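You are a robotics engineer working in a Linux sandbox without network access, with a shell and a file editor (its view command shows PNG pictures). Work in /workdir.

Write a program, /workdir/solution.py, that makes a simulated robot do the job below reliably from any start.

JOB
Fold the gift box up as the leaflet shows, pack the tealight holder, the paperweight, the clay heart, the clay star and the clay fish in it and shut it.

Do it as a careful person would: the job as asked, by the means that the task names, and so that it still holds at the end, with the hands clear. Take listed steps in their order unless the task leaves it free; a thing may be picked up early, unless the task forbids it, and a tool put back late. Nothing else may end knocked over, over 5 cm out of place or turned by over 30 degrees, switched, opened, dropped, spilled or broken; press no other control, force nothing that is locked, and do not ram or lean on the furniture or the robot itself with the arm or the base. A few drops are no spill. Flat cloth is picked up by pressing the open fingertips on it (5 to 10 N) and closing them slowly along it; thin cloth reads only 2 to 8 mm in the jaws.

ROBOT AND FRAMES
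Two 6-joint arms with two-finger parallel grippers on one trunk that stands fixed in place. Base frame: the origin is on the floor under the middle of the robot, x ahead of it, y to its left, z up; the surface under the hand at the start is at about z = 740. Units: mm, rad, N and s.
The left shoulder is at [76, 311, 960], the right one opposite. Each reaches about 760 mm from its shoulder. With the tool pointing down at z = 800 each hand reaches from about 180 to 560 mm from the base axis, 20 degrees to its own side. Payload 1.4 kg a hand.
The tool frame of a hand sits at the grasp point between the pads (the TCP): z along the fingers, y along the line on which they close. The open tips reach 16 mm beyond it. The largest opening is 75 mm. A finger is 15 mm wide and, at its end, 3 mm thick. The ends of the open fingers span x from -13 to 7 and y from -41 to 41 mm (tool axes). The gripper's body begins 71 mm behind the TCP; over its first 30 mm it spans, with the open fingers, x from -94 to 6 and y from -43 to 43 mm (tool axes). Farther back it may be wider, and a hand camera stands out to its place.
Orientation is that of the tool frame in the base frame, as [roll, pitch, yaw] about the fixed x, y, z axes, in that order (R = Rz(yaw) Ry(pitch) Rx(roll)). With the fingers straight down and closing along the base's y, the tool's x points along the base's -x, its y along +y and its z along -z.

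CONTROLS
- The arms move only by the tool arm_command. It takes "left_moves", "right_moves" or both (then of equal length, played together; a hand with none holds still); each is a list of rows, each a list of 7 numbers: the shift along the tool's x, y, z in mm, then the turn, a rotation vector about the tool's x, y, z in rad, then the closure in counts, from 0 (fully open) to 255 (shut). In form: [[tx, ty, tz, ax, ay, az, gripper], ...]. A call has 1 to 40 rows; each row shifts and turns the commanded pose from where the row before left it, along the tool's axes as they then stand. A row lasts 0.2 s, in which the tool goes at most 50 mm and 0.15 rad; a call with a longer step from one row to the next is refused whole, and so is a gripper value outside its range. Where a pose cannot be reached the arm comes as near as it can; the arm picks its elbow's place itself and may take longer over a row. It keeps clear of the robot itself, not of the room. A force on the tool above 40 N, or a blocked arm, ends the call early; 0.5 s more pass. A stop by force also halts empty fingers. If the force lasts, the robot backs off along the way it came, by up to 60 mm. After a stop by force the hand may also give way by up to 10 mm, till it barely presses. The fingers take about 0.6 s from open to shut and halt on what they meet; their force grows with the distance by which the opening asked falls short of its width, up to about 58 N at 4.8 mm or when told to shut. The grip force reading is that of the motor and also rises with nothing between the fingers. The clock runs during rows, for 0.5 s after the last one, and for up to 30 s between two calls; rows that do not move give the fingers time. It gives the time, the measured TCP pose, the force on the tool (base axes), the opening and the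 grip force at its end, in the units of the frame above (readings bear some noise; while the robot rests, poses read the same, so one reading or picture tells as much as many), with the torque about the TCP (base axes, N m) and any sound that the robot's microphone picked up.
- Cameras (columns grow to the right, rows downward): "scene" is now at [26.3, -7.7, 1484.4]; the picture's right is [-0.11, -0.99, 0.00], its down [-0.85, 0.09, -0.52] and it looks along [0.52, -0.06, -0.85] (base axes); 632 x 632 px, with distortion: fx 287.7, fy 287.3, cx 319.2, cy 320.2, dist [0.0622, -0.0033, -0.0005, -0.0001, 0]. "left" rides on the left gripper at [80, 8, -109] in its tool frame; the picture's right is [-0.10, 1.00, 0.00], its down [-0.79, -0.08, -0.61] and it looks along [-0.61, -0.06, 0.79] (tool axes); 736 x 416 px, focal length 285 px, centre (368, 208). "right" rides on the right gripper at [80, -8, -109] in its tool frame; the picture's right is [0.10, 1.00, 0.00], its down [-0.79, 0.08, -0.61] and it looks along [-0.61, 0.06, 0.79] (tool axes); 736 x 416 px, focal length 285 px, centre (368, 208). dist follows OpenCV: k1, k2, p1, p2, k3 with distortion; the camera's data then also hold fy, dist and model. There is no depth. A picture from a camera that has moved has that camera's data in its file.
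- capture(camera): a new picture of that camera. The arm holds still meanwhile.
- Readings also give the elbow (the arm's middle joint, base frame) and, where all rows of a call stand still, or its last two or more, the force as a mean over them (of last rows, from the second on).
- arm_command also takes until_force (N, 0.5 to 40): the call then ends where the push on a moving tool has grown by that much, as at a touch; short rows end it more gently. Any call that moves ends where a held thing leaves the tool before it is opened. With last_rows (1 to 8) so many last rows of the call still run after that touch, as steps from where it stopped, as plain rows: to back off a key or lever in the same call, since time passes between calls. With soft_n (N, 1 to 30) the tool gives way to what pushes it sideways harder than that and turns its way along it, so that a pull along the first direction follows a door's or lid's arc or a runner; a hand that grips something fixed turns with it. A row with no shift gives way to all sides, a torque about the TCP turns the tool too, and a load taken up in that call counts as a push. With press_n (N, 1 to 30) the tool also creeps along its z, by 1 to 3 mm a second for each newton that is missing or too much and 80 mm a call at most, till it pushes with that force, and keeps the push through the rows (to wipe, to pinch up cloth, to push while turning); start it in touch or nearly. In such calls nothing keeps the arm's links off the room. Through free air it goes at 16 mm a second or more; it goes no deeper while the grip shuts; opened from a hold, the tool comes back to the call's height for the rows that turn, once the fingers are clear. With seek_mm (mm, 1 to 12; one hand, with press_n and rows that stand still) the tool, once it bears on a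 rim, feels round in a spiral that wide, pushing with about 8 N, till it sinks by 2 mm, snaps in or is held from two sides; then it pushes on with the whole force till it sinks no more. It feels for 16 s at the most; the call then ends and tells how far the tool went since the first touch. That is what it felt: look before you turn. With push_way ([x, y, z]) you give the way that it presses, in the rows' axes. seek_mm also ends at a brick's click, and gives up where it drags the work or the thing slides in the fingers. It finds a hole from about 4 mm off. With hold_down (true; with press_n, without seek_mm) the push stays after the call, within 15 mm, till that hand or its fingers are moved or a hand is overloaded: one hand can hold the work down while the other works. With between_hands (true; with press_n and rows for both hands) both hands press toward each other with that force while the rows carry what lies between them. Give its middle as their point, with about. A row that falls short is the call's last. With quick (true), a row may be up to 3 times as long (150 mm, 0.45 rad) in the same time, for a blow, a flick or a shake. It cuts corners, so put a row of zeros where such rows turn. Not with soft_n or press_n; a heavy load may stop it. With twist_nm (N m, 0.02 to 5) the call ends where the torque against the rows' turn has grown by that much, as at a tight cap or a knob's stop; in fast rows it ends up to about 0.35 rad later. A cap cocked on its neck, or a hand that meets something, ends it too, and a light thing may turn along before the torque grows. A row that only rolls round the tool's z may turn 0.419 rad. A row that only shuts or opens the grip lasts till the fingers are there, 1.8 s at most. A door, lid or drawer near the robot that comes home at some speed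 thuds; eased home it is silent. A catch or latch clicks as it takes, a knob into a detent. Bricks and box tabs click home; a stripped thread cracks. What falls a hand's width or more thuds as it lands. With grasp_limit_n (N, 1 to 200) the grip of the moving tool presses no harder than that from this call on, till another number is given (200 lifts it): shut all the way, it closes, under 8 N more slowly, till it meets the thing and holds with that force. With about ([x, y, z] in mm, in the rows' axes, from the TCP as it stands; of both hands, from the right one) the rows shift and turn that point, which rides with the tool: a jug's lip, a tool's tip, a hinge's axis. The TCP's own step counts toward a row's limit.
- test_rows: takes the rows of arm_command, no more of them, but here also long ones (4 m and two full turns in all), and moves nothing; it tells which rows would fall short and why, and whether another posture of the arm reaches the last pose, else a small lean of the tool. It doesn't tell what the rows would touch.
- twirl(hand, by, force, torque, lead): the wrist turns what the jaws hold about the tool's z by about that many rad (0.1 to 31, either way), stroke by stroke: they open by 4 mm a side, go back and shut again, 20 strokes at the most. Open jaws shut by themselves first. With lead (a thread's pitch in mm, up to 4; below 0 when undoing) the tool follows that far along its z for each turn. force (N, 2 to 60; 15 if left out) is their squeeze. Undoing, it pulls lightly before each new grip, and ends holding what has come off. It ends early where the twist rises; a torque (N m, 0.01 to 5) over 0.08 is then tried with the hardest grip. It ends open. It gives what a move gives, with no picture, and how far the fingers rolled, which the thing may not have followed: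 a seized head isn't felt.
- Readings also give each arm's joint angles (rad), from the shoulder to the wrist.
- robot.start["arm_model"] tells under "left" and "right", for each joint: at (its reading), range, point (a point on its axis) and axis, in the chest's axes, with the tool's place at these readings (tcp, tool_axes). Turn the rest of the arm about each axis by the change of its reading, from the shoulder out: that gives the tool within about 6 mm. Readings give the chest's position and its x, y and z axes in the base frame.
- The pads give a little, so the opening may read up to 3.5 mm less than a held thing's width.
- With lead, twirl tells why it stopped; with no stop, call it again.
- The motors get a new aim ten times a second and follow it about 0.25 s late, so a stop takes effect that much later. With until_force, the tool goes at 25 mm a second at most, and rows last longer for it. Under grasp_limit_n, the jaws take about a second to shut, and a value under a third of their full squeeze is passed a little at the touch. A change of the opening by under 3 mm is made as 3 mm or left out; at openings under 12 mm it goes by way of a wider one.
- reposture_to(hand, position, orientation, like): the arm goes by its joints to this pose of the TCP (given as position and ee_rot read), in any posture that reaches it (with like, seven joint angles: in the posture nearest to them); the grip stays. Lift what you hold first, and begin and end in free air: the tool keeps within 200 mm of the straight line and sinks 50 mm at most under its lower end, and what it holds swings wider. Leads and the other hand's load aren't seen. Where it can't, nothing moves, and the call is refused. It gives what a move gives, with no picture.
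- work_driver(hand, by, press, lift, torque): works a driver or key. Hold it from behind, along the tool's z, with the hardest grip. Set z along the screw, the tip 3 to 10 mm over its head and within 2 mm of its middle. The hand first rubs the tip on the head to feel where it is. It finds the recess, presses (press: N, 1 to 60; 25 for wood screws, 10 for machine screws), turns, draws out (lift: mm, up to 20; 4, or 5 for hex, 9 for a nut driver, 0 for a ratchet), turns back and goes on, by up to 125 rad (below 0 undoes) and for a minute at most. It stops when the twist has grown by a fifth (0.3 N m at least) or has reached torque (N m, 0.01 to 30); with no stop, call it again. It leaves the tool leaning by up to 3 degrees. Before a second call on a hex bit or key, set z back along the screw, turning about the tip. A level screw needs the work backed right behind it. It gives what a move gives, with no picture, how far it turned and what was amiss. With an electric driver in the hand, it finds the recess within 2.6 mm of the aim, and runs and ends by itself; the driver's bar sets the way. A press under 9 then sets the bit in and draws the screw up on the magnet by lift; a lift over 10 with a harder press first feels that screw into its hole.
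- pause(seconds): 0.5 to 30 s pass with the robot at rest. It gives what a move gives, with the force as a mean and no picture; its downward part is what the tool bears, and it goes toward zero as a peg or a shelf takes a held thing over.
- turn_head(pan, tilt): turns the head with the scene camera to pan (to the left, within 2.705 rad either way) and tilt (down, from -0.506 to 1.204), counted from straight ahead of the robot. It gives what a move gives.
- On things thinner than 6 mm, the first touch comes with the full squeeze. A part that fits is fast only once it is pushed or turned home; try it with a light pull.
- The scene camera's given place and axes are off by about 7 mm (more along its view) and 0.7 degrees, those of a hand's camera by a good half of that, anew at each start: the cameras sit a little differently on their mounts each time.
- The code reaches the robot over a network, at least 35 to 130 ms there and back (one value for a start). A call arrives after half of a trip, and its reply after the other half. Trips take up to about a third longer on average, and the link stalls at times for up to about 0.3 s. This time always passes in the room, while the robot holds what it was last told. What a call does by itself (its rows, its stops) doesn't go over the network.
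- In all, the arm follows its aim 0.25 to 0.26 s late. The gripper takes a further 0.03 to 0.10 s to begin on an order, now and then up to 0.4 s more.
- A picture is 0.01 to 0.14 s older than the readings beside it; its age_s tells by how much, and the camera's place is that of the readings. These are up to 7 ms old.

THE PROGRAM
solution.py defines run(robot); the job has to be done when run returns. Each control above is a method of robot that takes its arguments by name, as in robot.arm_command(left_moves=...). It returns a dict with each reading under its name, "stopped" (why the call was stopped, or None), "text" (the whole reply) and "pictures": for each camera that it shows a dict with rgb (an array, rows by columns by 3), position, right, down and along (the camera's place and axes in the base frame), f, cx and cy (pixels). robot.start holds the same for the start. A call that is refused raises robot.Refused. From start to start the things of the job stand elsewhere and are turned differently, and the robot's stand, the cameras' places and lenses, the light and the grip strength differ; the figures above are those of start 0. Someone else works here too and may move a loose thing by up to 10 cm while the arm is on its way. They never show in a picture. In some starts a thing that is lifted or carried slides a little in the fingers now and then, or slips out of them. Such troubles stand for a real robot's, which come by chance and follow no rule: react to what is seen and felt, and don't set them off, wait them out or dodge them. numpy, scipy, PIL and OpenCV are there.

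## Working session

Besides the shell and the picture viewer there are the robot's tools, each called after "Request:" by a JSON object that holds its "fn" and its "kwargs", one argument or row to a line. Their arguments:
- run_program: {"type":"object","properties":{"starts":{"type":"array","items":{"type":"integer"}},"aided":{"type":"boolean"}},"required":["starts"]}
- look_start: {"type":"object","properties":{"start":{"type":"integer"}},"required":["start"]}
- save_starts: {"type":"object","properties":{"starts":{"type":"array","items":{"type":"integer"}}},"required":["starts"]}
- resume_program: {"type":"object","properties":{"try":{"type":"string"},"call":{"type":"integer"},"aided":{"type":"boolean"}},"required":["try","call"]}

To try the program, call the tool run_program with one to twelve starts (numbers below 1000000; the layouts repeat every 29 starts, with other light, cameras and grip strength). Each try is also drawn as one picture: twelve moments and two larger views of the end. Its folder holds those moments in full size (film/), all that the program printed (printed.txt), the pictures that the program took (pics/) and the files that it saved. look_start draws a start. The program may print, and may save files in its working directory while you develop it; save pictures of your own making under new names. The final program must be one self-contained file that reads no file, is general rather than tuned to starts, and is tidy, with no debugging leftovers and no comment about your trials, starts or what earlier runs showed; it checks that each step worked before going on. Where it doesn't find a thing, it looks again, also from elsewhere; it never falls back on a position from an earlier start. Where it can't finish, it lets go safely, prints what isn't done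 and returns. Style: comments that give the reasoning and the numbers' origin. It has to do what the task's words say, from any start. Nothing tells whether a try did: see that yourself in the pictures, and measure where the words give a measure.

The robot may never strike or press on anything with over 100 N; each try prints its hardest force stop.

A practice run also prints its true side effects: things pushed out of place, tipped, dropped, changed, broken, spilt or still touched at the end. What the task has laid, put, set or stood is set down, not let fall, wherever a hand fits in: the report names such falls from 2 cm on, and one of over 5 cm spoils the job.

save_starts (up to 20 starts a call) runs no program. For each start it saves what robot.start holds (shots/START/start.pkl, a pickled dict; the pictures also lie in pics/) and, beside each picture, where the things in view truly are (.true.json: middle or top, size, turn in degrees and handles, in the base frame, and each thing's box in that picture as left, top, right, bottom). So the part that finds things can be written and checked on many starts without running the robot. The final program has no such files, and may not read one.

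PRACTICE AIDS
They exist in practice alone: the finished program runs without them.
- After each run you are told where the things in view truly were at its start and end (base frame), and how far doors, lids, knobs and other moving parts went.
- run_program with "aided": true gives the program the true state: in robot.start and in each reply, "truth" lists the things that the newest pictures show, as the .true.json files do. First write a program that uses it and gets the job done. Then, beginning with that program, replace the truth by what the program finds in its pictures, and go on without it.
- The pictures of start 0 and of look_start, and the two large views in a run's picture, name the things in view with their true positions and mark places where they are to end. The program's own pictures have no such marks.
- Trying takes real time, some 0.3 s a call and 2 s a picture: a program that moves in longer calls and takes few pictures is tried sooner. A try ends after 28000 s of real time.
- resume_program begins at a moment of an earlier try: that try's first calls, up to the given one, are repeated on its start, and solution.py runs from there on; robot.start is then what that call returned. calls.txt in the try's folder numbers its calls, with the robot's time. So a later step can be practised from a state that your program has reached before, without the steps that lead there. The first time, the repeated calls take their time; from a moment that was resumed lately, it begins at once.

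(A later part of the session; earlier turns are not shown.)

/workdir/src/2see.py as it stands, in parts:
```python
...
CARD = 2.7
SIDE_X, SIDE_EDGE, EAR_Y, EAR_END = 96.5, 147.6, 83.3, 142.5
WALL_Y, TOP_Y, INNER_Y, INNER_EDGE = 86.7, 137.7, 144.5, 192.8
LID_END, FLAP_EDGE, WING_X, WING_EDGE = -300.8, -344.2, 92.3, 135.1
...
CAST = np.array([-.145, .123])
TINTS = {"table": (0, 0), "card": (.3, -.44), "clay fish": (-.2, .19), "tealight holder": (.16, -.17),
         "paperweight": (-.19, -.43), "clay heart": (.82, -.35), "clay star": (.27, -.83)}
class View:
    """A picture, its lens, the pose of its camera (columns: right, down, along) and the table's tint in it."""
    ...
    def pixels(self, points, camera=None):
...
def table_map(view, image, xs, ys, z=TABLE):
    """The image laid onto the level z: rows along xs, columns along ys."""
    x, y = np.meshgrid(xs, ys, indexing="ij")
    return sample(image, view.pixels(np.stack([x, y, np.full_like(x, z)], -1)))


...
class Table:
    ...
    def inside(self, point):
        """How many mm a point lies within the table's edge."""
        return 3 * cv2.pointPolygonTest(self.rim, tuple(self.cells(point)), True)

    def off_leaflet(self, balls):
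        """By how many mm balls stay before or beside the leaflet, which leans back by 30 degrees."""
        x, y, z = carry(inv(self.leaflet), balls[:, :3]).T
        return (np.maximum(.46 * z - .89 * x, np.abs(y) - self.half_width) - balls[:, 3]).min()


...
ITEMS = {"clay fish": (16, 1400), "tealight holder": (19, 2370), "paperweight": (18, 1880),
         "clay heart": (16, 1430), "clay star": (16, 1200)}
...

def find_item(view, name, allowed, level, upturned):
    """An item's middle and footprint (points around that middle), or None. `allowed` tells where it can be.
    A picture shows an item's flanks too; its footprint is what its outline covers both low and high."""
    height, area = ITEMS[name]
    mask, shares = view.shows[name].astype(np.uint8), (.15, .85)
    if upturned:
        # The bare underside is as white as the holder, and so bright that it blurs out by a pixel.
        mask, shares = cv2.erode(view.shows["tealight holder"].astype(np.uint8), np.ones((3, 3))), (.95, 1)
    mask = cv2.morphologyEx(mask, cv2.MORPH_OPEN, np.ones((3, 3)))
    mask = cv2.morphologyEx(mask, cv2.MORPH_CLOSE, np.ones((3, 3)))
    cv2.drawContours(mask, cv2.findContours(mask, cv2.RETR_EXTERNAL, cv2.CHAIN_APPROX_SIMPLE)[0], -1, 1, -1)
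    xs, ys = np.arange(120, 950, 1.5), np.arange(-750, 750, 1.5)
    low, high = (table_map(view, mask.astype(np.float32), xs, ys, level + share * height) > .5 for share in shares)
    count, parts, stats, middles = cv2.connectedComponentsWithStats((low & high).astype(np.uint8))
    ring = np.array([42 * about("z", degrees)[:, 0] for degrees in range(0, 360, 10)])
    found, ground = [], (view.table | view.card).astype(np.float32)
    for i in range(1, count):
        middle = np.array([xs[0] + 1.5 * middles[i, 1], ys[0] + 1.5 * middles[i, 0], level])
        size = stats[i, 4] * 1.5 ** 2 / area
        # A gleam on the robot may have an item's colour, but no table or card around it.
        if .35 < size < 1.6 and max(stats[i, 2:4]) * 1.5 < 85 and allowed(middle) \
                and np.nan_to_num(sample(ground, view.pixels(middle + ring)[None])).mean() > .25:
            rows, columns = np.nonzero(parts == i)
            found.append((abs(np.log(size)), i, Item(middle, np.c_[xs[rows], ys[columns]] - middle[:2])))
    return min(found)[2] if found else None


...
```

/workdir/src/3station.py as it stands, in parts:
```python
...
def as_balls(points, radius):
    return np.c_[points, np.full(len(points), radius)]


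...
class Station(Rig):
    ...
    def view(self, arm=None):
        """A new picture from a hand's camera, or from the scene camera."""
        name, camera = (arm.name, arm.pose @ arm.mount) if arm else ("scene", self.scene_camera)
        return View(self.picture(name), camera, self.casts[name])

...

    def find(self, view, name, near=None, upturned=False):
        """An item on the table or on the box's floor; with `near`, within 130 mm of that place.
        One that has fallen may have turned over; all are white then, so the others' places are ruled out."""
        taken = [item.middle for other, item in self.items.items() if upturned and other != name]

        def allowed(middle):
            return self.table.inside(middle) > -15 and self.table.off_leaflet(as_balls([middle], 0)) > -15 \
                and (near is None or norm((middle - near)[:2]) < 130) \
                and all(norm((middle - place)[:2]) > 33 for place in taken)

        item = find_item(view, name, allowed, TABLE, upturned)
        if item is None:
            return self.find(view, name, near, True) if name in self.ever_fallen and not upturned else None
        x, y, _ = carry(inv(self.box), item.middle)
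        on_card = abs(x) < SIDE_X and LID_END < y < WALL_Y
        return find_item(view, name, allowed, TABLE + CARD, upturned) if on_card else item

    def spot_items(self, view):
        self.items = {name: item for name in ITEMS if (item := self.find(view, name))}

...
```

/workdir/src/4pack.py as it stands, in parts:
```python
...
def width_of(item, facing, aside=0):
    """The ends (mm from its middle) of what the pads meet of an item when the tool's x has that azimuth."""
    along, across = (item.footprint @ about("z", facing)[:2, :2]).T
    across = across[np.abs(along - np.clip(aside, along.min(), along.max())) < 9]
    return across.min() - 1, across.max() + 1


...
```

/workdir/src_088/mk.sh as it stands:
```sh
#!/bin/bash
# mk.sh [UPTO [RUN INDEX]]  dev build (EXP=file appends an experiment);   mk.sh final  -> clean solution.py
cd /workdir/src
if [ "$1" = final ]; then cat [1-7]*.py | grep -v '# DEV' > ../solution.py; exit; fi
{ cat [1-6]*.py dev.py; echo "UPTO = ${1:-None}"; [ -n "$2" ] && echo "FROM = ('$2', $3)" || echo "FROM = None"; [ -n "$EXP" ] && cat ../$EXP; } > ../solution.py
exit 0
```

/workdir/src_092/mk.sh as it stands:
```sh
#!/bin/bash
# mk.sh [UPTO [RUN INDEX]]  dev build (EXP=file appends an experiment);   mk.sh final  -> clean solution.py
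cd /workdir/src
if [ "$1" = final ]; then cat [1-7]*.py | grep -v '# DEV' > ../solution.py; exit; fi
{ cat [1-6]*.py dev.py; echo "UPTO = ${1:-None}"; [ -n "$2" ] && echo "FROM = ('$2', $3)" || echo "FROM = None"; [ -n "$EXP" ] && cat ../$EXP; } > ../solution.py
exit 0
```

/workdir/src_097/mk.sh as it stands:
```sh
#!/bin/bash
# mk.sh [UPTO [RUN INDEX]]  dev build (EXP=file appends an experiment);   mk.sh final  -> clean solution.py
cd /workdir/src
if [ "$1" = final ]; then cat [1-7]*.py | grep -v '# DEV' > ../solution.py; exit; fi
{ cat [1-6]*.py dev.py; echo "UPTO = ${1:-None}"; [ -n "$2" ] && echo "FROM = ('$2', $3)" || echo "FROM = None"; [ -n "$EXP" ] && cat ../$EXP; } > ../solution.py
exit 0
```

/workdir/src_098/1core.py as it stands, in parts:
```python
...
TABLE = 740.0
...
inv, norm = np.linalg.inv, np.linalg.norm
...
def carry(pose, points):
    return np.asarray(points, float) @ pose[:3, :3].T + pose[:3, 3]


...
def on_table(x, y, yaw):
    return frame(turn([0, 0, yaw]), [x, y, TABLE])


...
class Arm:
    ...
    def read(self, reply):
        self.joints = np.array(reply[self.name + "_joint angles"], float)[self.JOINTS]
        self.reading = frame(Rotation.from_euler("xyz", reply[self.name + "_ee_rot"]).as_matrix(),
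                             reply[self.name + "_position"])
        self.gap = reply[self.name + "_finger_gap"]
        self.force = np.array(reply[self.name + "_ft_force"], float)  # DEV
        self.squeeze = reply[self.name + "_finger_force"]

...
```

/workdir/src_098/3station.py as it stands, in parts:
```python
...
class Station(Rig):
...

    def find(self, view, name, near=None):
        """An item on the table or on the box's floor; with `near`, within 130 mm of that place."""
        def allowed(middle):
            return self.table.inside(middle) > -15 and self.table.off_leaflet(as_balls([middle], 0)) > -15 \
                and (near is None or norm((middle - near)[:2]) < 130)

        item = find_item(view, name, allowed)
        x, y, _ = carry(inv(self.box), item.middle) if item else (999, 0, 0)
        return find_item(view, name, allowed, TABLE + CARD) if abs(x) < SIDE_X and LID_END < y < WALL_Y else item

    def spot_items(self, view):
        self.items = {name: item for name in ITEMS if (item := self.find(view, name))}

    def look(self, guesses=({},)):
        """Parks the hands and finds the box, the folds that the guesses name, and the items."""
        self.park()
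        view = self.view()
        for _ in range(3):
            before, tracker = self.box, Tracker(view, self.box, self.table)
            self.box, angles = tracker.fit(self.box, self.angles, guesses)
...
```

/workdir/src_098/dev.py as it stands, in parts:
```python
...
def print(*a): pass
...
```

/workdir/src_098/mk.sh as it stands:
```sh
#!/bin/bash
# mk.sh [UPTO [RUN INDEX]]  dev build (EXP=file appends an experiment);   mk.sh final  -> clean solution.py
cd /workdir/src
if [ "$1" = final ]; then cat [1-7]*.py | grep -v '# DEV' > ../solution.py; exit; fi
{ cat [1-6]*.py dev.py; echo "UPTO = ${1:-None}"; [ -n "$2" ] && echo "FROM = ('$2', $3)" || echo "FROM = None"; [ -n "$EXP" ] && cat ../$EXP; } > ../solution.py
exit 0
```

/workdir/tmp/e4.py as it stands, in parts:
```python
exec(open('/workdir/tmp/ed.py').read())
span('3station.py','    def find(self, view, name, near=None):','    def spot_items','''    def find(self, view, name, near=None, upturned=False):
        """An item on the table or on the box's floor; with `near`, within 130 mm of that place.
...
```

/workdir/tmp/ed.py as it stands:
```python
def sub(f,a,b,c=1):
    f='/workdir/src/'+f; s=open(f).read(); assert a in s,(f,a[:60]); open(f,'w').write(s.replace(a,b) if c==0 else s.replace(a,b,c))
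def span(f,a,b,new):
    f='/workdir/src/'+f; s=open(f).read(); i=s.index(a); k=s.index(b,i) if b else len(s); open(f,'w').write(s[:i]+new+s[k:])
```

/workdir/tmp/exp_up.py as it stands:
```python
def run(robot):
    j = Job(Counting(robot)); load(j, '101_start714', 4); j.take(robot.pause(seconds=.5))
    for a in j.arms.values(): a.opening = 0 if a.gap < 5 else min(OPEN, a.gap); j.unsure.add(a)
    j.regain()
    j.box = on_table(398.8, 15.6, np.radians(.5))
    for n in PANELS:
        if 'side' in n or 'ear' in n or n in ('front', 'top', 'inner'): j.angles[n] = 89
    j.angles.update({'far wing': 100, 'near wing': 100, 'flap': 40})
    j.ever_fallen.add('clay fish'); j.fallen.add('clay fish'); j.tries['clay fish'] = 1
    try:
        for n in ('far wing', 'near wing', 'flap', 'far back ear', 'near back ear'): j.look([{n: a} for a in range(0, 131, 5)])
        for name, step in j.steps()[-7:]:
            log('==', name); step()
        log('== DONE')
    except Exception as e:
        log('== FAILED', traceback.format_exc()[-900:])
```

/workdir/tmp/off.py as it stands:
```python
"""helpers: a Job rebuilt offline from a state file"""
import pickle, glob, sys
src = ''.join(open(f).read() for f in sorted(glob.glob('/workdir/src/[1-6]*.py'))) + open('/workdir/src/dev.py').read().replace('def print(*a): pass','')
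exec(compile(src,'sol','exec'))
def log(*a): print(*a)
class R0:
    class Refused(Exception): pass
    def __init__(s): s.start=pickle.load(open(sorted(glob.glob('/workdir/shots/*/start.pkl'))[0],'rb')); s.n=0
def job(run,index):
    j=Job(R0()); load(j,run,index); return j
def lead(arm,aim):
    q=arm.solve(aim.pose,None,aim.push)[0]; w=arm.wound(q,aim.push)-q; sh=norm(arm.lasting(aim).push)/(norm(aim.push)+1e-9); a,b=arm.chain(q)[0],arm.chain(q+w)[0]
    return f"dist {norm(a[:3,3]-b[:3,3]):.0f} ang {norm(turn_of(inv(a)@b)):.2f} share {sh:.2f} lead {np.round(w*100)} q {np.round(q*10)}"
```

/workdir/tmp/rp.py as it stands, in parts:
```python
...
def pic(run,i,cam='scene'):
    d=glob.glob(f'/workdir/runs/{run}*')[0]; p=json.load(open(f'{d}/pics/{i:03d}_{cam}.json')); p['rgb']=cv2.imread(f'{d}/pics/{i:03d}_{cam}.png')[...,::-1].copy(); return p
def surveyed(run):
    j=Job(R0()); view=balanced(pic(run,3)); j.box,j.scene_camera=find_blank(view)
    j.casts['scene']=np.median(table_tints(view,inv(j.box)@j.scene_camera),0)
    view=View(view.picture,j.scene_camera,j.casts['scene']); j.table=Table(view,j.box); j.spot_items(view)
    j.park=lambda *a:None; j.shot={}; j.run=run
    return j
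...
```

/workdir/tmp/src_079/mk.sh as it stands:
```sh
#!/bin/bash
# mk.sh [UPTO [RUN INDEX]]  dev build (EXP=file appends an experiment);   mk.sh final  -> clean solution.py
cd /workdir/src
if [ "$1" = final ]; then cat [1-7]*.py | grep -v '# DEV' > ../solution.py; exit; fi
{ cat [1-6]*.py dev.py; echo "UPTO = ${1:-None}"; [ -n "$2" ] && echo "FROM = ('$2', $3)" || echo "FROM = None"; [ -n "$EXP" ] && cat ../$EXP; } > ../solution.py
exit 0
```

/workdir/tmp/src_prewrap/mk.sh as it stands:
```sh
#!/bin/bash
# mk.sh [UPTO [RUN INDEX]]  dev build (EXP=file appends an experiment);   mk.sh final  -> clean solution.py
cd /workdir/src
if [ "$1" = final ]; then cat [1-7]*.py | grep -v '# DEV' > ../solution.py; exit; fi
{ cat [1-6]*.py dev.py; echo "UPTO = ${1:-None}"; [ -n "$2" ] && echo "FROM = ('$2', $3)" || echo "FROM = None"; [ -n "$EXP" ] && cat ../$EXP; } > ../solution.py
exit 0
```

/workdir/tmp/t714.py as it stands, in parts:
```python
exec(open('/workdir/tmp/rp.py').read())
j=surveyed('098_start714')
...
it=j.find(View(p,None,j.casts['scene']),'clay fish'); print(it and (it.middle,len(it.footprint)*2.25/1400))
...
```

View /workdir/tmp/m.png

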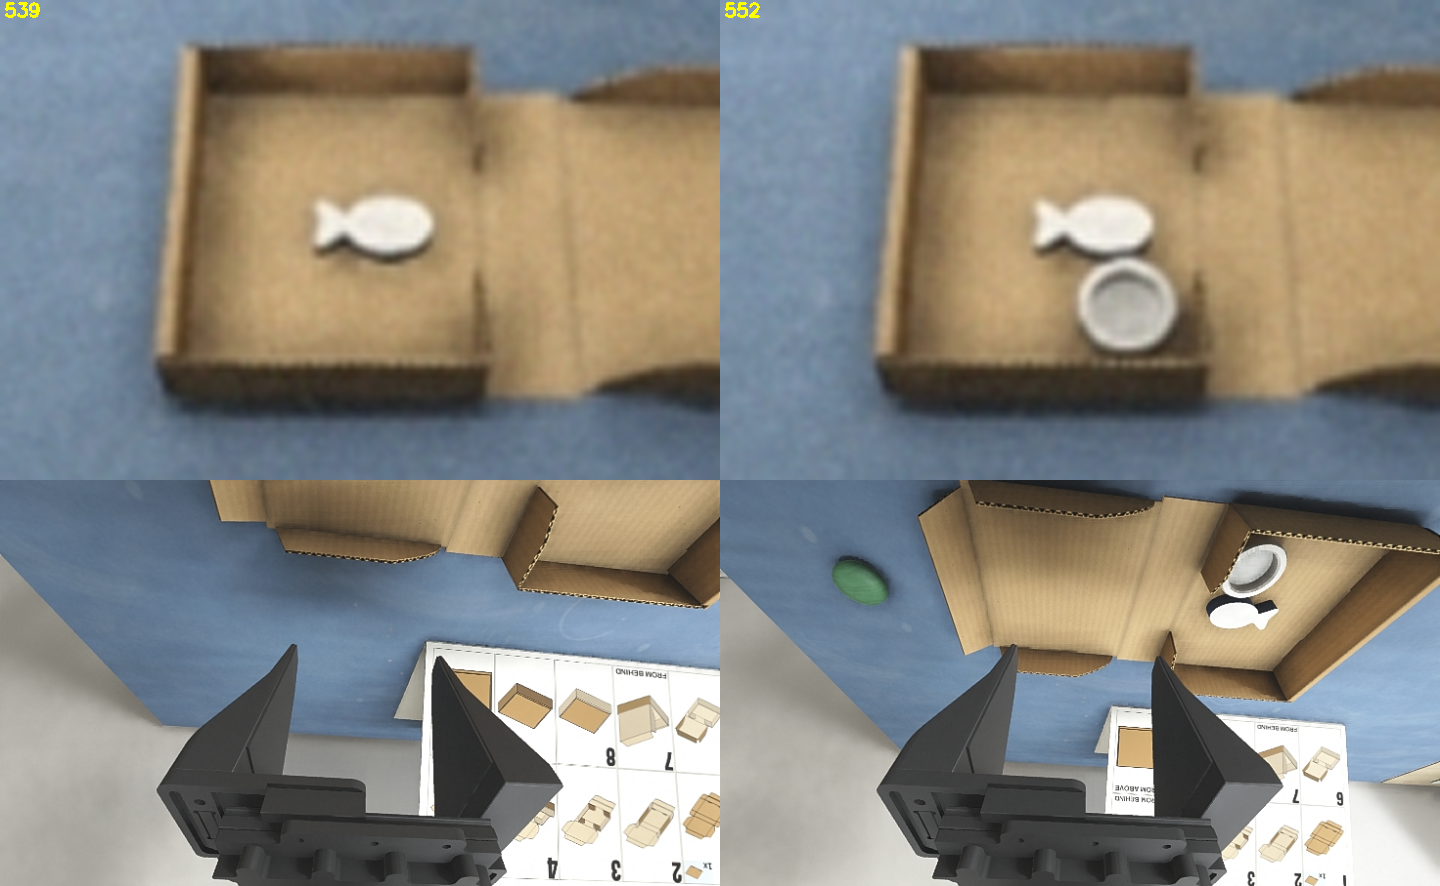

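```bash
cd /workdir && cp -r src src_100 && cat > tmp/e5.py <<'EOF'
exec(open('/workdir/tmp/ed.py').read())
span('2see.py','def find_item(','    ring = np.array([42','''def find_item(view, name, allowed, level, upturned):
    """An item's middle and footprint (points around that middle), or None. `allowed` tells where it can be.
    A picture shows an item's flanks too; its footprint is what its outline covers both low and high.
    With `upturned`, items may show their bare undersides, which are as white as the holder."""
    height, area = ITEMS[name]
    xs, ys = np.arange(120, 950, 1.5), np.arange(-750, 750, 1.5)

    def footprints(mask, shares):
        mask = cv2.morphologyEx(mask, cv2.MORPH_OPEN, np.ones((3, 3)))
        mask = cv2.morphologyEx(mask, cv2.MORPH_CLOSE, np.ones((3, 3)))
        cv2.drawContours(mask, cv2.findContours(mask, cv2.RETR_EXTERNAL, cv2.CHAIN_APPROX_SIMPLE)[0], -1, 1, -1)
        low, high = (table_map(view, mask.astype(np.float32), xs, ys, level + share * height) > .5 for share in shares)
        return (low & high).astype(np.uint8)

    mask = view.shows["tealight holder" if upturned else name].astype(np.uint8)
    shapes = footprints(mask, (.15, .85))
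    if upturned:
        # White patches that touch are parted by a disc of 46 mm, which only the holder has room for.
        shapes = cv2.morphologyEx(shapes, cv2.MORPH_OPEN, cv2.getStructuringElement(cv2.MORPH_ELLIPSE, (31, 31)))
        if name != "tealight holder":
            # An underside is so bright that it blurs out by a pixel.
            shapes = footprints(cv2.erode(mask, np.ones((3, 3))), (.95, 1)) > cv2.dilate(shapes, np.ones((5, 5)))
    count, parts, stats, middles = cv2.connectedComponentsWithStats(shapes.astype(np.uint8))
''')
sub('3station.py','''        One that has fallen may have turned over; all are white then, so the others' places are ruled out."""
''','''        What has fallen may have turned over. It looks like any white item then, so others' places are ruled out."""
''')
sub('3station.py','''            return self.find(view, name, near, True) if name in self.ever_fallen and not upturned else None
''','''            in_doubt = name in self.ever_fallen or name == "tealight holder" and self.ever_fallen
            return self.find(view, name, near, True) if in_doubt and not upturned else None
''')
EOF
python3 tmp/e5.py; python3 tmp/t714.py | tail -8 | cut -c1-330
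cat > tmp/t715.py <<'EOF'
exec(open('/workdir/tmp/rp.py').read())
j=job('101_start714',4); j.run='102_start714'; j.box=on_table(400.2,15.2,np.radians(-.4)); j.ever_fallen={'clay fish'}
def desc(k,it):
    w=[round(np.subtract(*width_of(it,f)[::-1])) for f in range(0,180,6)]
    return f"{k[-5:]} {carry(inv(j.box),it.middle)[:2].round()} {len(it.footprint)*2.25/ITEMS[k][1]:.2f} {min(w)}x{max(w)}"
for i in (525,539,552,566,580,594,608,622,636,650,664,678,692):
    j.picture=lambda c:pic(j.run,i); j.spot_items(j.view()); print(i,[desc(k,v) for k,v in j.items.items() if k in('clay fish','tealight holder')])
EOF
python3 tmp/t715.py
```

```text
{'clay fish': (array([549.,  67., 740.]), 0.86), 'tealight holder': (array([ 321., -421.,  740.]), 1.09), 'paperweight': (array([ 404., -408.,  740.]), 0.72), 'clay heart': (array([398., 486., 740.]), 0.85), 'clay star': (array([301., 341., 740.]), 0.77)}
(array([558.7,  48.5, 740. ]), 1.38375)
9 [('left', 9, 5, 34, array([ 0.2, -0.2, -0.9])), ('left', 13, 4, 41, array([ 0.2, -0.2, -0.9])), ('left', 9, 4, 34, array([-0. , -0.3, -1. ])), ('left', 7, 3, 32, array([ 0.1, -0.3, -0.9])), ('left', 6, 2, 33, array([ 0.1, -0.3, -0.9]))]
[395.2 -15.7 761.6] True
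scene (32, 90) (59, 30)
hand (38, 90) (77, 24)
1.2230357142857142 (35, 90) (68, 36)
[561.  331.2 740. ] 1.5075 (40, 102) (76, 6)
525 [' fish [149.  54.] 0.89 32x60', 'older [ -75. -436.] 1.09 58x61']
539 [' fish [ -3. -27.] 0.91 30x63', 'older [ -75. -437.] 1.10 58x62']
552 [' fish [ -3. -27.] 0.96 32x60', 'older [-48. -44.] 0.93 53x56']
566 [' fish [ -4. -29.] 0.94 34x60', 'older [-48. -44.] 0.90 52x55']
580 [' fish [ -3. -28.] 0.90 32x60', 'older [-48. -44.] 0.92 53x56']
594 [' fish [ -3. -27.] 0.99 34x60', 'older [-48. -44.] 0.90 52x55']
608 [' fish [ -3. -27.] 1.04 34x63', 'older [-48. -44.] 0.90 52x55']
622 [' fish [ -3. -26.] 0.96 30x62', 'older [-47. -43.] 0.94 53x57']
636 [' fish [ -4. -29.] 0.94 34x60', 'older [-48. -44.] 0.90 52x55']
650 [' fish [ -3. -26.] 1.00 32x62', 'older [-47. -43.] 0.94 53x57']
664 [' fish [ -2. -26.] 0.98 32x62', 'older [-48. -44.] 0.92 53x56']
678 [' fish [ -3. -28.] 0.99 34x60', 'older [-48. -44.] 0.90 52x55']
692 [' fish [ -3. -28.] 1.00 34x60', 'older [-48. -44.] 0.90 52x55']
```

```bash
cd /workdir && cat > tmp/e6.py <<'EOF'
exec(open('/workdir/tmp/ed.py').read())
span('3station.py','    def find(self, view, name, near=None, upturned=False):','    def spot_items','''    def find(self, view, name, near=None):
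        """An item on the table or on the box's floor; with `near`, within 130 mm of that place."""
        others, holder = [item.middle for other, item in self.items.items() if other != name], name == "tealight holder"

        def allowed(middle):
            return self.table.inside(middle) > -15 and self.table.off_leaflet(as_balls([middle], 0)) > -15 \\
                and (near is None or norm((middle - near)[:2]) < 130) \\
                and not (upturned and any(norm((middle - other)[:2]) < 33 for other in others))

        # What has fallen may have turned over, and is then white. It must not pass for the holder or for another item.
        in_doubt = name in self.ever_fallen or holder and self.ever_fallen
        for upturned in (holder, not holder) if in_doubt else (False,):
            if item := find_item(view, name, allowed, TABLE, upturned):
                x, y, _ = carry(inv(self.box), item.middle)
                on_card = abs(x) < SIDE_X and LID_END < y < WALL_Y
                return find_item(view, name, allowed, TABLE + CARD, upturned) if on_card else item
        return None

''')
EOF
python3 tmp/e6.py; python3 tmp/t715.py | head -4
cat > tmp/t716.py <<'EOF'
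exec(open('/workdir/tmp/rp.py').read())
import os
for s in (724,725,727,728,729,731,733,734):
    run=f'100_start{s}'; j=surveyed(run); d=glob.glob(f'/workdir/runs/{run}')[0]
    ids=sorted(int(os.path.basename(f)[:3]) for f in glob.glob(d+'/pics/*_scene.png'))
    out=[]
    for i in (ids[1],ids[-17],ids[-7],ids[-4]):
        j.picture=lambda c:pic(run,i); v=j.view()
        j.ever_fallen=set(); j.spot_items(v); a=dict(j.items)
        j.ever_fallen=set(ITEMS); j.spot_items(v); b=j.items
        h='tealight holder'
        out.append(f"{len(a)}/{len(b)} d={max([norm(a[k].middle-b[k].middle) for k in a if k in b]):.1f}"+(f" {len(a[h].footprint)/1053:.2f}>{len(b[h].footprint)/1053:.2f}" if h in a and h in b else ''))
    # hand pictures of the holder
    for f in sorted(glob.glob(d+'/pics/*_right.png'))[-2:-1]:
        p=pic(run,int(os.path.basename(f)[:3]),'right'); v=View(p,None,j.casts['scene']); r=[]
        for e in (set(),{'clay fish'}):
            j.ever_fallen=e; j.items={}; it=j.find(v,h); r.append(it and (it.middle[:2].round(1),round(len(it.footprint)/1053,2)))
        out.append(r)
    print(s,*out,sep=' | ')
EOF
python3 tmp/t716.py
```

```text
525 [' fish [149.  54.] 0.89 32x60', 'older [ -75. -436.] 1.02 56x58']
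539 [' fish [ -3. -27.] 0.91 30x63', 'older [ -74. -438.] 1.00 55x58']
552 [' fish [ -3. -27.] 0.96 32x60', 'older [-48. -44.] 0.93 53x56']
566 [' fish [ -4. -29.] 0.94 34x60', 'older [-48. -44.] 0.90 52x55']
Traceback (most recent call last):
  File "/workdir/tmp/t716.py", line 4, in <module>
    run=f'100_start{s}'; j=surveyed(run); d=glob.glob(f'/workdir/runs/{run}')[0]
                           ~~~~~~~~^^^^^
  File "<string>", line 7, in surveyed
  File "<string>", line 5, in pic
FileNotFoundError: [Errno 2] No such file or directory: '/workdir/runs/100_start724/pics/003_scene.json'
```

```bash
cd /workdir && sed -i "s|view=balanced(pic(run,3))|view=balanced(pic(run,int(sorted(glob.glob(f'/workdir/runs/{run}*/pics/*_scene.png'))[1].split('/')[-1][:3])))|" tmp/rp.py && python3 tmp/t716.py
```

```text
724 | 5/5 d=0.1 1.14>1.08 | 5/5 d=0.4 1.08>0.99 | 5/5 d=0.7 0.94>0.85 | 5/5 d=0.6 0.94>0.82 | [None, None]
725 | 5/5 d=0.4 1.04>0.97 | 5/5 d=0.1 1.05>0.97 | 5/5 d=0.4 0.91>0.86 | 5/5 d=0.6 0.91>0.84 | [None, None]
727 | 5/5 d=0.4 1.07>0.98 | 5/5 d=0.1 1.08>1.01 | 5/5 d=0.1 0.93>0.84 | 5/5 d=0.1 0.93>0.84 | [(array([ 577.6, -365.9]), 0.92), (array([ 577.5, -365.8]), 0.9)]
728 | 5/5 d=0.5 1.02>0.90 | 3/4 d=0.0 | 5/5 d=0.4 0.99>0.92 | 5/5 d=0.4 1.00>0.94 | [(array([ 399.7, -418.8]), 1.08), (array([ 399.8, -418.8]), 1.05)]
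729 | 5/5 d=0.4 1.06>0.99 | 5/5 d=0.4 1.04>0.89 | 5/5 d=0.0 0.88>0.88 | 5/5 d=1.4 0.91>0.78 | [None, (array([676.5, 131.2]), 0.72)]
731 | 5/5 d=0.7 1.01>0.90 | 5/5 d=0.7 1.02>0.93 | 5/5 d=0.4 0.91>0.82 | 5/5 d=0.2 0.92>0.84 | [(array([ 296., -435.]), 0.76), (array([ 296., -435.]), 0.76)]
733 | 5/5 d=0.1 1.09>1.03 | 5/5 d=0.9 1.04>0.95 | 5/5 d=0.5 0.94>0.86 | 5/5 d=0.4 0.93>0.86 | [(array([ 355.4, -414.5]), 1.15), (array([ 355.3, -414.6]), 1.12)]
734 | 5/5 d=0.3 1.01>0.93 | 5/5 d=0.2 1.01>0.91 | 5/5 d=0.5 0.96>0.86 | 5/5 d=0.4 0.95>0.86 | [(array([ 425. , -474.5]), 1.15), (array([ 425. , -474.9]), 1.13)]
```

```bash
cd /workdir && cat > tmp/e7.py <<'EOF'
exec(open('/workdir/tmp/ed.py').read())
sub('3station.py','''            return self.table.inside(middle) > -15 and self.table.off_leaflet(as_balls([middle], 0)) > -15 \\
                and (near is None or norm((middle - near)[:2]) < 130) \\
                and not (upturned and any(norm((middle - other)[:2]) < 33 for other in others))

        # What has fallen may have turned over, and is then white. It must not pass for the holder or for another item.
''','''            room = self.table.off_leaflet(as_balls([middle], 0))
            return self.table.inside(middle) > -15 and room > -15 and (near is None or norm((middle - near)[:2]) < 130) \\
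                and not (upturned and (room < 15 or any(norm((middle - other)[:2]) < 33 for other in others)))

        # What has fallen may have turned over. It is then white, like the holder and the leaflet's corners.
''')
sub('3station.py','''            room = self.table.off_leaflet(as_balls([middle], 0))
            return self.table.inside(middle) > -15 and room > -15 and (near is None or norm((middle - near)[:2]) < 130) \\
''','''            room = self.table.off_leaflet(as_balls([middle], 0))
            return min(self.table.inside(middle), room) > -15 and (near is None or norm((middle - near)[:2]) < 130) \\
''')
EOF
python3 tmp/e7.py; sed -i 's/for s in (724,725,727,728,729,731,733,734)/for s in (729,)/' tmp/t716.py; python3 tmp/t716.py; python3 tmp/t715.py | head -3; EXP=tmp/exp_up.py src/mk.sh; python3 -c "import ast;ast.parse(open('solution.py').read())"
```

```text
729 | 5/5 d=0.4 1.06>0.99 | 5/5 d=0.4 1.04>0.89 | 5/5 d=0.0 0.88>0.88 | 5/5 d=1.4 0.91>0.78 | [None, (array([676.5, 131.2]), 0.72)]
525 [' fish [149.  54.] 0.89 32x60', 'older [ -75. -436.] 1.02 56x58']
539 [' fish [ -3. -27.] 0.91 30x63', 'older [ -74. -438.] 1.00 55x58']
552 [' fish [ -3. -27.] 0.96 32x60', 'older [-48. -44.] 0.93 53x56']
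```

Request:
{"fn": "resume_program", "kwargs": {
  "try": "098_start714",
  "call": 460,
  "aided": true
}}

```text
start 714: the program ran to its end; ended at 1589 s after 121 calls; force stops 0; side effects: none; picture: runs/103_start714/film.png
truly, at the start (base frame, mm): gift box middle [412.0, 98.0, 741.0], turned -178.0 degrees; tealight holder middle [312.0, -414.0, 749.0], turned 127.0 degrees; gift box inside top [412.0, 97.0, 743.0], turned -178.0 degrees; paperweight middle [535.0, -299.0, 749.0], turned -63.0 degrees; clay heart middle [389.0, 496.0, 748.0], turned 177.0 degrees; clay star middle [292.0, 346.0, 748.0], turned -171.0 degrees; clay fish middle [554.0, 331.0, 748.0], turned 111.0 degrees; gift box lid flap middle [422.0, -223.0, 741.0], turned to 0.0 degrees (shut 90.0, open 0.0); gift box inner wall middle [407.0, 268.0, 741.0], turned to -0.0 degrees (shut 90.0, open 0.0); gift box right lid wing middle [307.0, -127.0, 741.0], turned to 0.0 degrees (shut 90.0, open 0.0); gift box lid middle [419.0, -121.0, 741.0], turned to 0.0 degrees (shut 90.0, open 0.0); gift box wall top middle [408.0, 240.0, 741.0], turned to -0.0 degrees (shut 90.0, open 0.0); gift box right front ear middle [287.0, 207.0, 741.0], turned to -0.0 degrees (shut 90.0, open 0.0); gift box left lid wing middle [531.0, -121.0, 741.0], turned to 0.0 degrees (shut 90.0, open 0.0); gift box front wall middle [409.0, 211.0, 741.0], turned to -0.0 degrees (shut 90.0, open 0.0)
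truly, at the end (base frame, mm): gift box middle [392.0, 28.0, 741.0], turned -179.0 degrees; tealight holder middle [341.0, -15.0, 752.0], turned -171.0 degrees; paperweight middle [438.0, -14.0, 752.0], turned 59.0 degrees; clay star middle [432.0, 64.0, 751.0], turned 75.0 degrees; clay fish middle [392.0, 4.0, 751.0], turned 81.0 degrees; gift box wall top middle [390.0, 111.0, 793.0], turned to 85.2 degrees (shut 90.0, open 0.0); gift box front wall middle [390.0, 115.0, 767.0], turned to 89.5 degrees (shut 90.0, open 0.0)
truly, parts that move: gift box lid flap turns from 90 (shut) to 0 (open) degrees: 0 at the start, 0 to 108.6 on the way, 85.6 at the end; gift box inner wall turns from 90 (shut) to 0 (open) degrees: -0 at the start, -0 to 96.3 on the way, 94.4 at the end; gift box right lid wing turns from 90 (shut) to 0 (open) degrees: 0 at the start, 0 to 89.8 on the way, 89.5 at the end; gift box lid turns from 90 (shut) to 0 (open) degrees: 0 at the start, -1 to 93.7 on the way, 93.7 at the end; gift box wall top turns from 90 (shut) to 0 (open) degrees: -0 at the start, -0 to 85.2 on the way, 85.2 at the end; gift box right front ear turns from 90 (shut) to 0 (open) degrees: -0 at the start, -0 to -0 on the way, -0 at the end; gift box left lid wing turns from 90 (shut) to 0 (open) degrees: 0 at the start, 0 to 93.2 on the way, 92.6 at the end; gift box front wall turns from 90 (shut) to 0 (open) degrees: -0 at the start, -0 to 89.5 on the way, 89.5 at the end
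```

```bash
cd /workdir && cut -c1-150 runs/103_start714/out.txt | grep -E "look|==|item" | tail -24; cat > tmp/t717.py <<'EOF'
exec(open('/workdir/tmp/rp.py').read())
import os
run='100_start729'; j=surveyed(run); d=glob.glob(f'/workdir/runs/{run}')[0]
f=sorted(glob.glob(d+'/pics/*_right.png'))[-2]; print(f)
p=pic(run,int(os.path.basename(f)[:3]),'right'); v=View(p,None,j.casts['scene']); j.ever_fallen={'clay fish'}; j.items={}
it=j.find(v,'tealight holder'); print(it.middle,j.table.off_leaflet(as_balls([it.middle],0)),j.table.leaflet[:3,3],j.table.half_width)
im=p['rgb'][...,::-1].copy()
for q in v.pixels(it.middle+np.c_[it.footprint,np.full(len(it.footprint),10)]): cv2.circle(im,tuple(int(a) for a in q),1,(0,0,255),-1)
cv2.imwrite('/workdir/tmp/m.png',im)
EOF
python3 tmp/t717.py
```

```text
 look 1263 box [400.4  15.1] -0.5 err [0.3 0.3] -0.5 fit 0.000 fbe=87() 
 look 1263 box [400.4  15.1] -0.5 err [0.2 0.4] -0.5 fit 0.000 nbe=89() 
== pack the clay fish
  item clay fish left [554.4  64.5 740. ] [ 5.4 -2.8  0. ] 1.15 38 12 [ 0.  0. -1.] err [ 3.3 -6.3]
 look 1304 box [400.1  15.2] -0.4 err [-0.   0.4] -0.4 fit 0.000 
== pack the tealight holder
  item tealight holder right [ 320.2 -420.7  740. ] [-2.6  1.1  0. ] 0.99 56 40 [ 0.  0. -1.] err [-1.  -1.5]
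 look 1338 box [400.2  15.3] -0.4 err [0.  0.5] -0.4 fit 0.000 
== pack the paperweight
  item paperweight right [ 404.4 -408.8  740. ] [-1.8 -0.8  0. ] 0.86 47 55 [ 0.  0. -1.] err [-2.7 -1.6]
  item paperweight right [ 404.1 -410.   740. ] [-0.4 -1.1  0. ] 0.87 47 48 [ 0.  0. -1.] err [-3.1 -2.7]
 look 1384 box [400.2  15.3] -0.4 err [0.  0.5] -0.4 fit 0.000 
== pack the clay heart
  item clay heart left [398.2 486.9 740. ] [ 0.8 -0.4  0. ] 1.09 46 54 [ 0.  0. -1.] err [ 0.1 -3.9]
 look 1420 box [400.4  15.3] -0.5 err [0.3 0.5] -0.5 fit 0.000 
== pack the clay star
  item clay star left [300.7 342.8 740. ] [-0.7  0.7  0. ] 1.19 48 26 [ 0.  0. -1.] err [-0.4  2. ]
  item clay star left [300.1 341.3 740. ] [-0.6 -1.5  0. ] 1.25 49 25 [ 0.  0. -1.] err [-1.   0.5]
 look 1466 box [400.3  15.3] -0.4 err [0.2 0.5] -0.4 fit 0.000 
== check the packing
== shut the box
 look 1527 box [400.9  17.4] 0.8 err [-0.2 -0.4] -0.2 fit 0.000 back=35() lid=11(4.8) flap=52(53.9) 
 look 1589 box [401.   22.2] 1.1 err [-0.1 -0.6] 0.1 fit 0.000 back=87() lid=96() flap=88() no: fish,older,eight,heart, star
== DONE
/workdir/runs/100_start729/pics/575_right.png
[676.5 131.2 740. ] 61.286105349229075 [745.5 142.5 740. ] 216.5
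```

View /workdir/tmp/m.png

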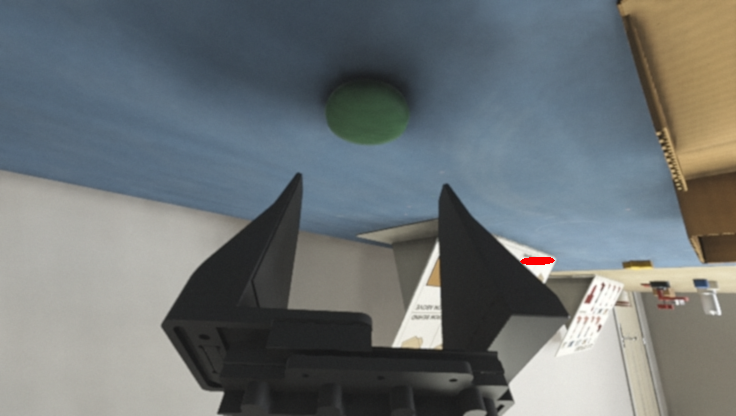

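```bash
cd /workdir && src/mk.sh final; python3 -c "import ast;ast.parse(open('solution.py').read())"; awk 'length>120' solution.py; grep -nE '[^.]log\(|note\(|seen\(|keep\(|DEV|open\(|pickle|truth' solution.py; diff tmp/final_098.py solution.py; cp solution.py tmp/final_104.py
```

```text
751c751
< def find_item(view, name, allowed, level=TABLE):
---
> def find_item(view, name, allowed, level, upturned):
753c753,754
<     A picture shows an item's flanks too; its footprint is what its outline covers both low and high."""
---
>     A picture shows an item's flanks too; its footprint is what its outline covers both low and high.
>     With `upturned`, items may show their bare undersides, which are as white as the holder."""
755,757d755
<     mask = cv2.morphologyEx(view.shows[name].astype(np.uint8), cv2.MORPH_OPEN, np.ones((3, 3)))
<     mask = cv2.morphologyEx(mask, cv2.MORPH_CLOSE, np.ones((3, 3)))
<     cv2.drawContours(mask, cv2.findContours(mask, cv2.RETR_EXTERNAL, cv2.CHAIN_APPROX_SIMPLE)[0], -1, 1, -1)
759,760c757,773
<     low, high = (table_map(view, mask.astype(np.float32), xs, ys, level + share * height) > .5 for share in (.15, .85))
<     count, parts, stats, middles = cv2.connectedComponentsWithStats((low & high).astype(np.uint8))
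---
> 
>     def footprints(mask, shares):
>         mask = cv2.morphologyEx(mask, cv2.MORPH_OPEN, np.ones((3, 3)))
>         mask = cv2.morphologyEx(mask, cv2.MORPH_CLOSE, np.ones((3, 3)))
>         cv2.drawContours(mask, cv2.findContours(mask, cv2.RETR_EXTERNAL, cv2.CHAIN_APPROX_SIMPLE)[0], -1, 1, -1)
>         low, high = (table_map(view, mask.astype(np.float32), xs, ys, level + share * height) > .5 for share in shares)
>         return (low & high).astype(np.uint8)
> 
>     mask = view.shows["tealight holder" if upturned else name].astype(np.uint8)
>     shapes = footprints(mask, (.15, .85))
>     if upturned:
>         # White patches that touch are parted by a disc of 46 mm, which only the holder has room for.
>         shapes = cv2.morphologyEx(shapes, cv2.MORPH_OPEN, cv2.getStructuringElement(cv2.MORPH_ELLIPSE, (31, 31)))
>         if name != "tealight holder":
>             # An underside is so bright that it blurs out by a pixel.
>             shapes = footprints(cv2.erode(mask, np.ones((3, 3))), (.95, 1)) > cv2.dilate(shapes, np.ones((5, 5)))
>     count, parts, stats, middles = cv2.connectedComponentsWithStats(shapes.astype(np.uint8))
924c937
<         self.parked, self.fallen = set(), set()
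---
>         self.parked, self.fallen, self.ever_fallen = set(), set(), set()
1097,1099c1110
<         def allowed(middle):
<             return self.table.inside(middle) > -15 and self.table.off_leaflet(as_balls([middle], 0)) > -15 \
<                 and (near is None or norm((middle - near)[:2]) < 130)
---
>         others, holder = [item.middle for other, item in self.items.items() if other != name], name == "tealight holder"
1101,1103c1112,1124
<         item = find_item(view, name, allowed)
<         x, y, _ = carry(inv(self.box), item.middle) if item else (999, 0, 0)
<         return find_item(view, name, allowed, TABLE + CARD) if abs(x) < SIDE_X and LID_END < y < WALL_Y else item
---
>         def allowed(middle):
>             room = self.table.off_leaflet(as_balls([middle], 0))
>             return min(self.table.inside(middle), room) > -15 and (near is None or norm((middle - near)[:2]) < 130) \
>                 and not (upturned and (room < 15 or any(norm((middle - other)[:2]) < 33 for other in others)))
> 
>         # What has fallen may have turned over. It is then white, like the holder and the leaflet's corners.
>         in_doubt = name in self.ever_fallen or holder and self.ever_fallen
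>         for upturned in (holder, not holder) if in_doubt else (False,):
>             if item := find_item(view, name, allowed, TABLE, upturned):
>                 x, y, _ = carry(inv(self.box), item.middle)
>                 on_card = abs(x) < SIDE_X and LID_END < y < WALL_Y
>                 return find_item(view, name, allowed, TABLE + CARD, upturned) if on_card else item
>         return None
1379a1401
>                 self.ever_fallen.add(name)
```

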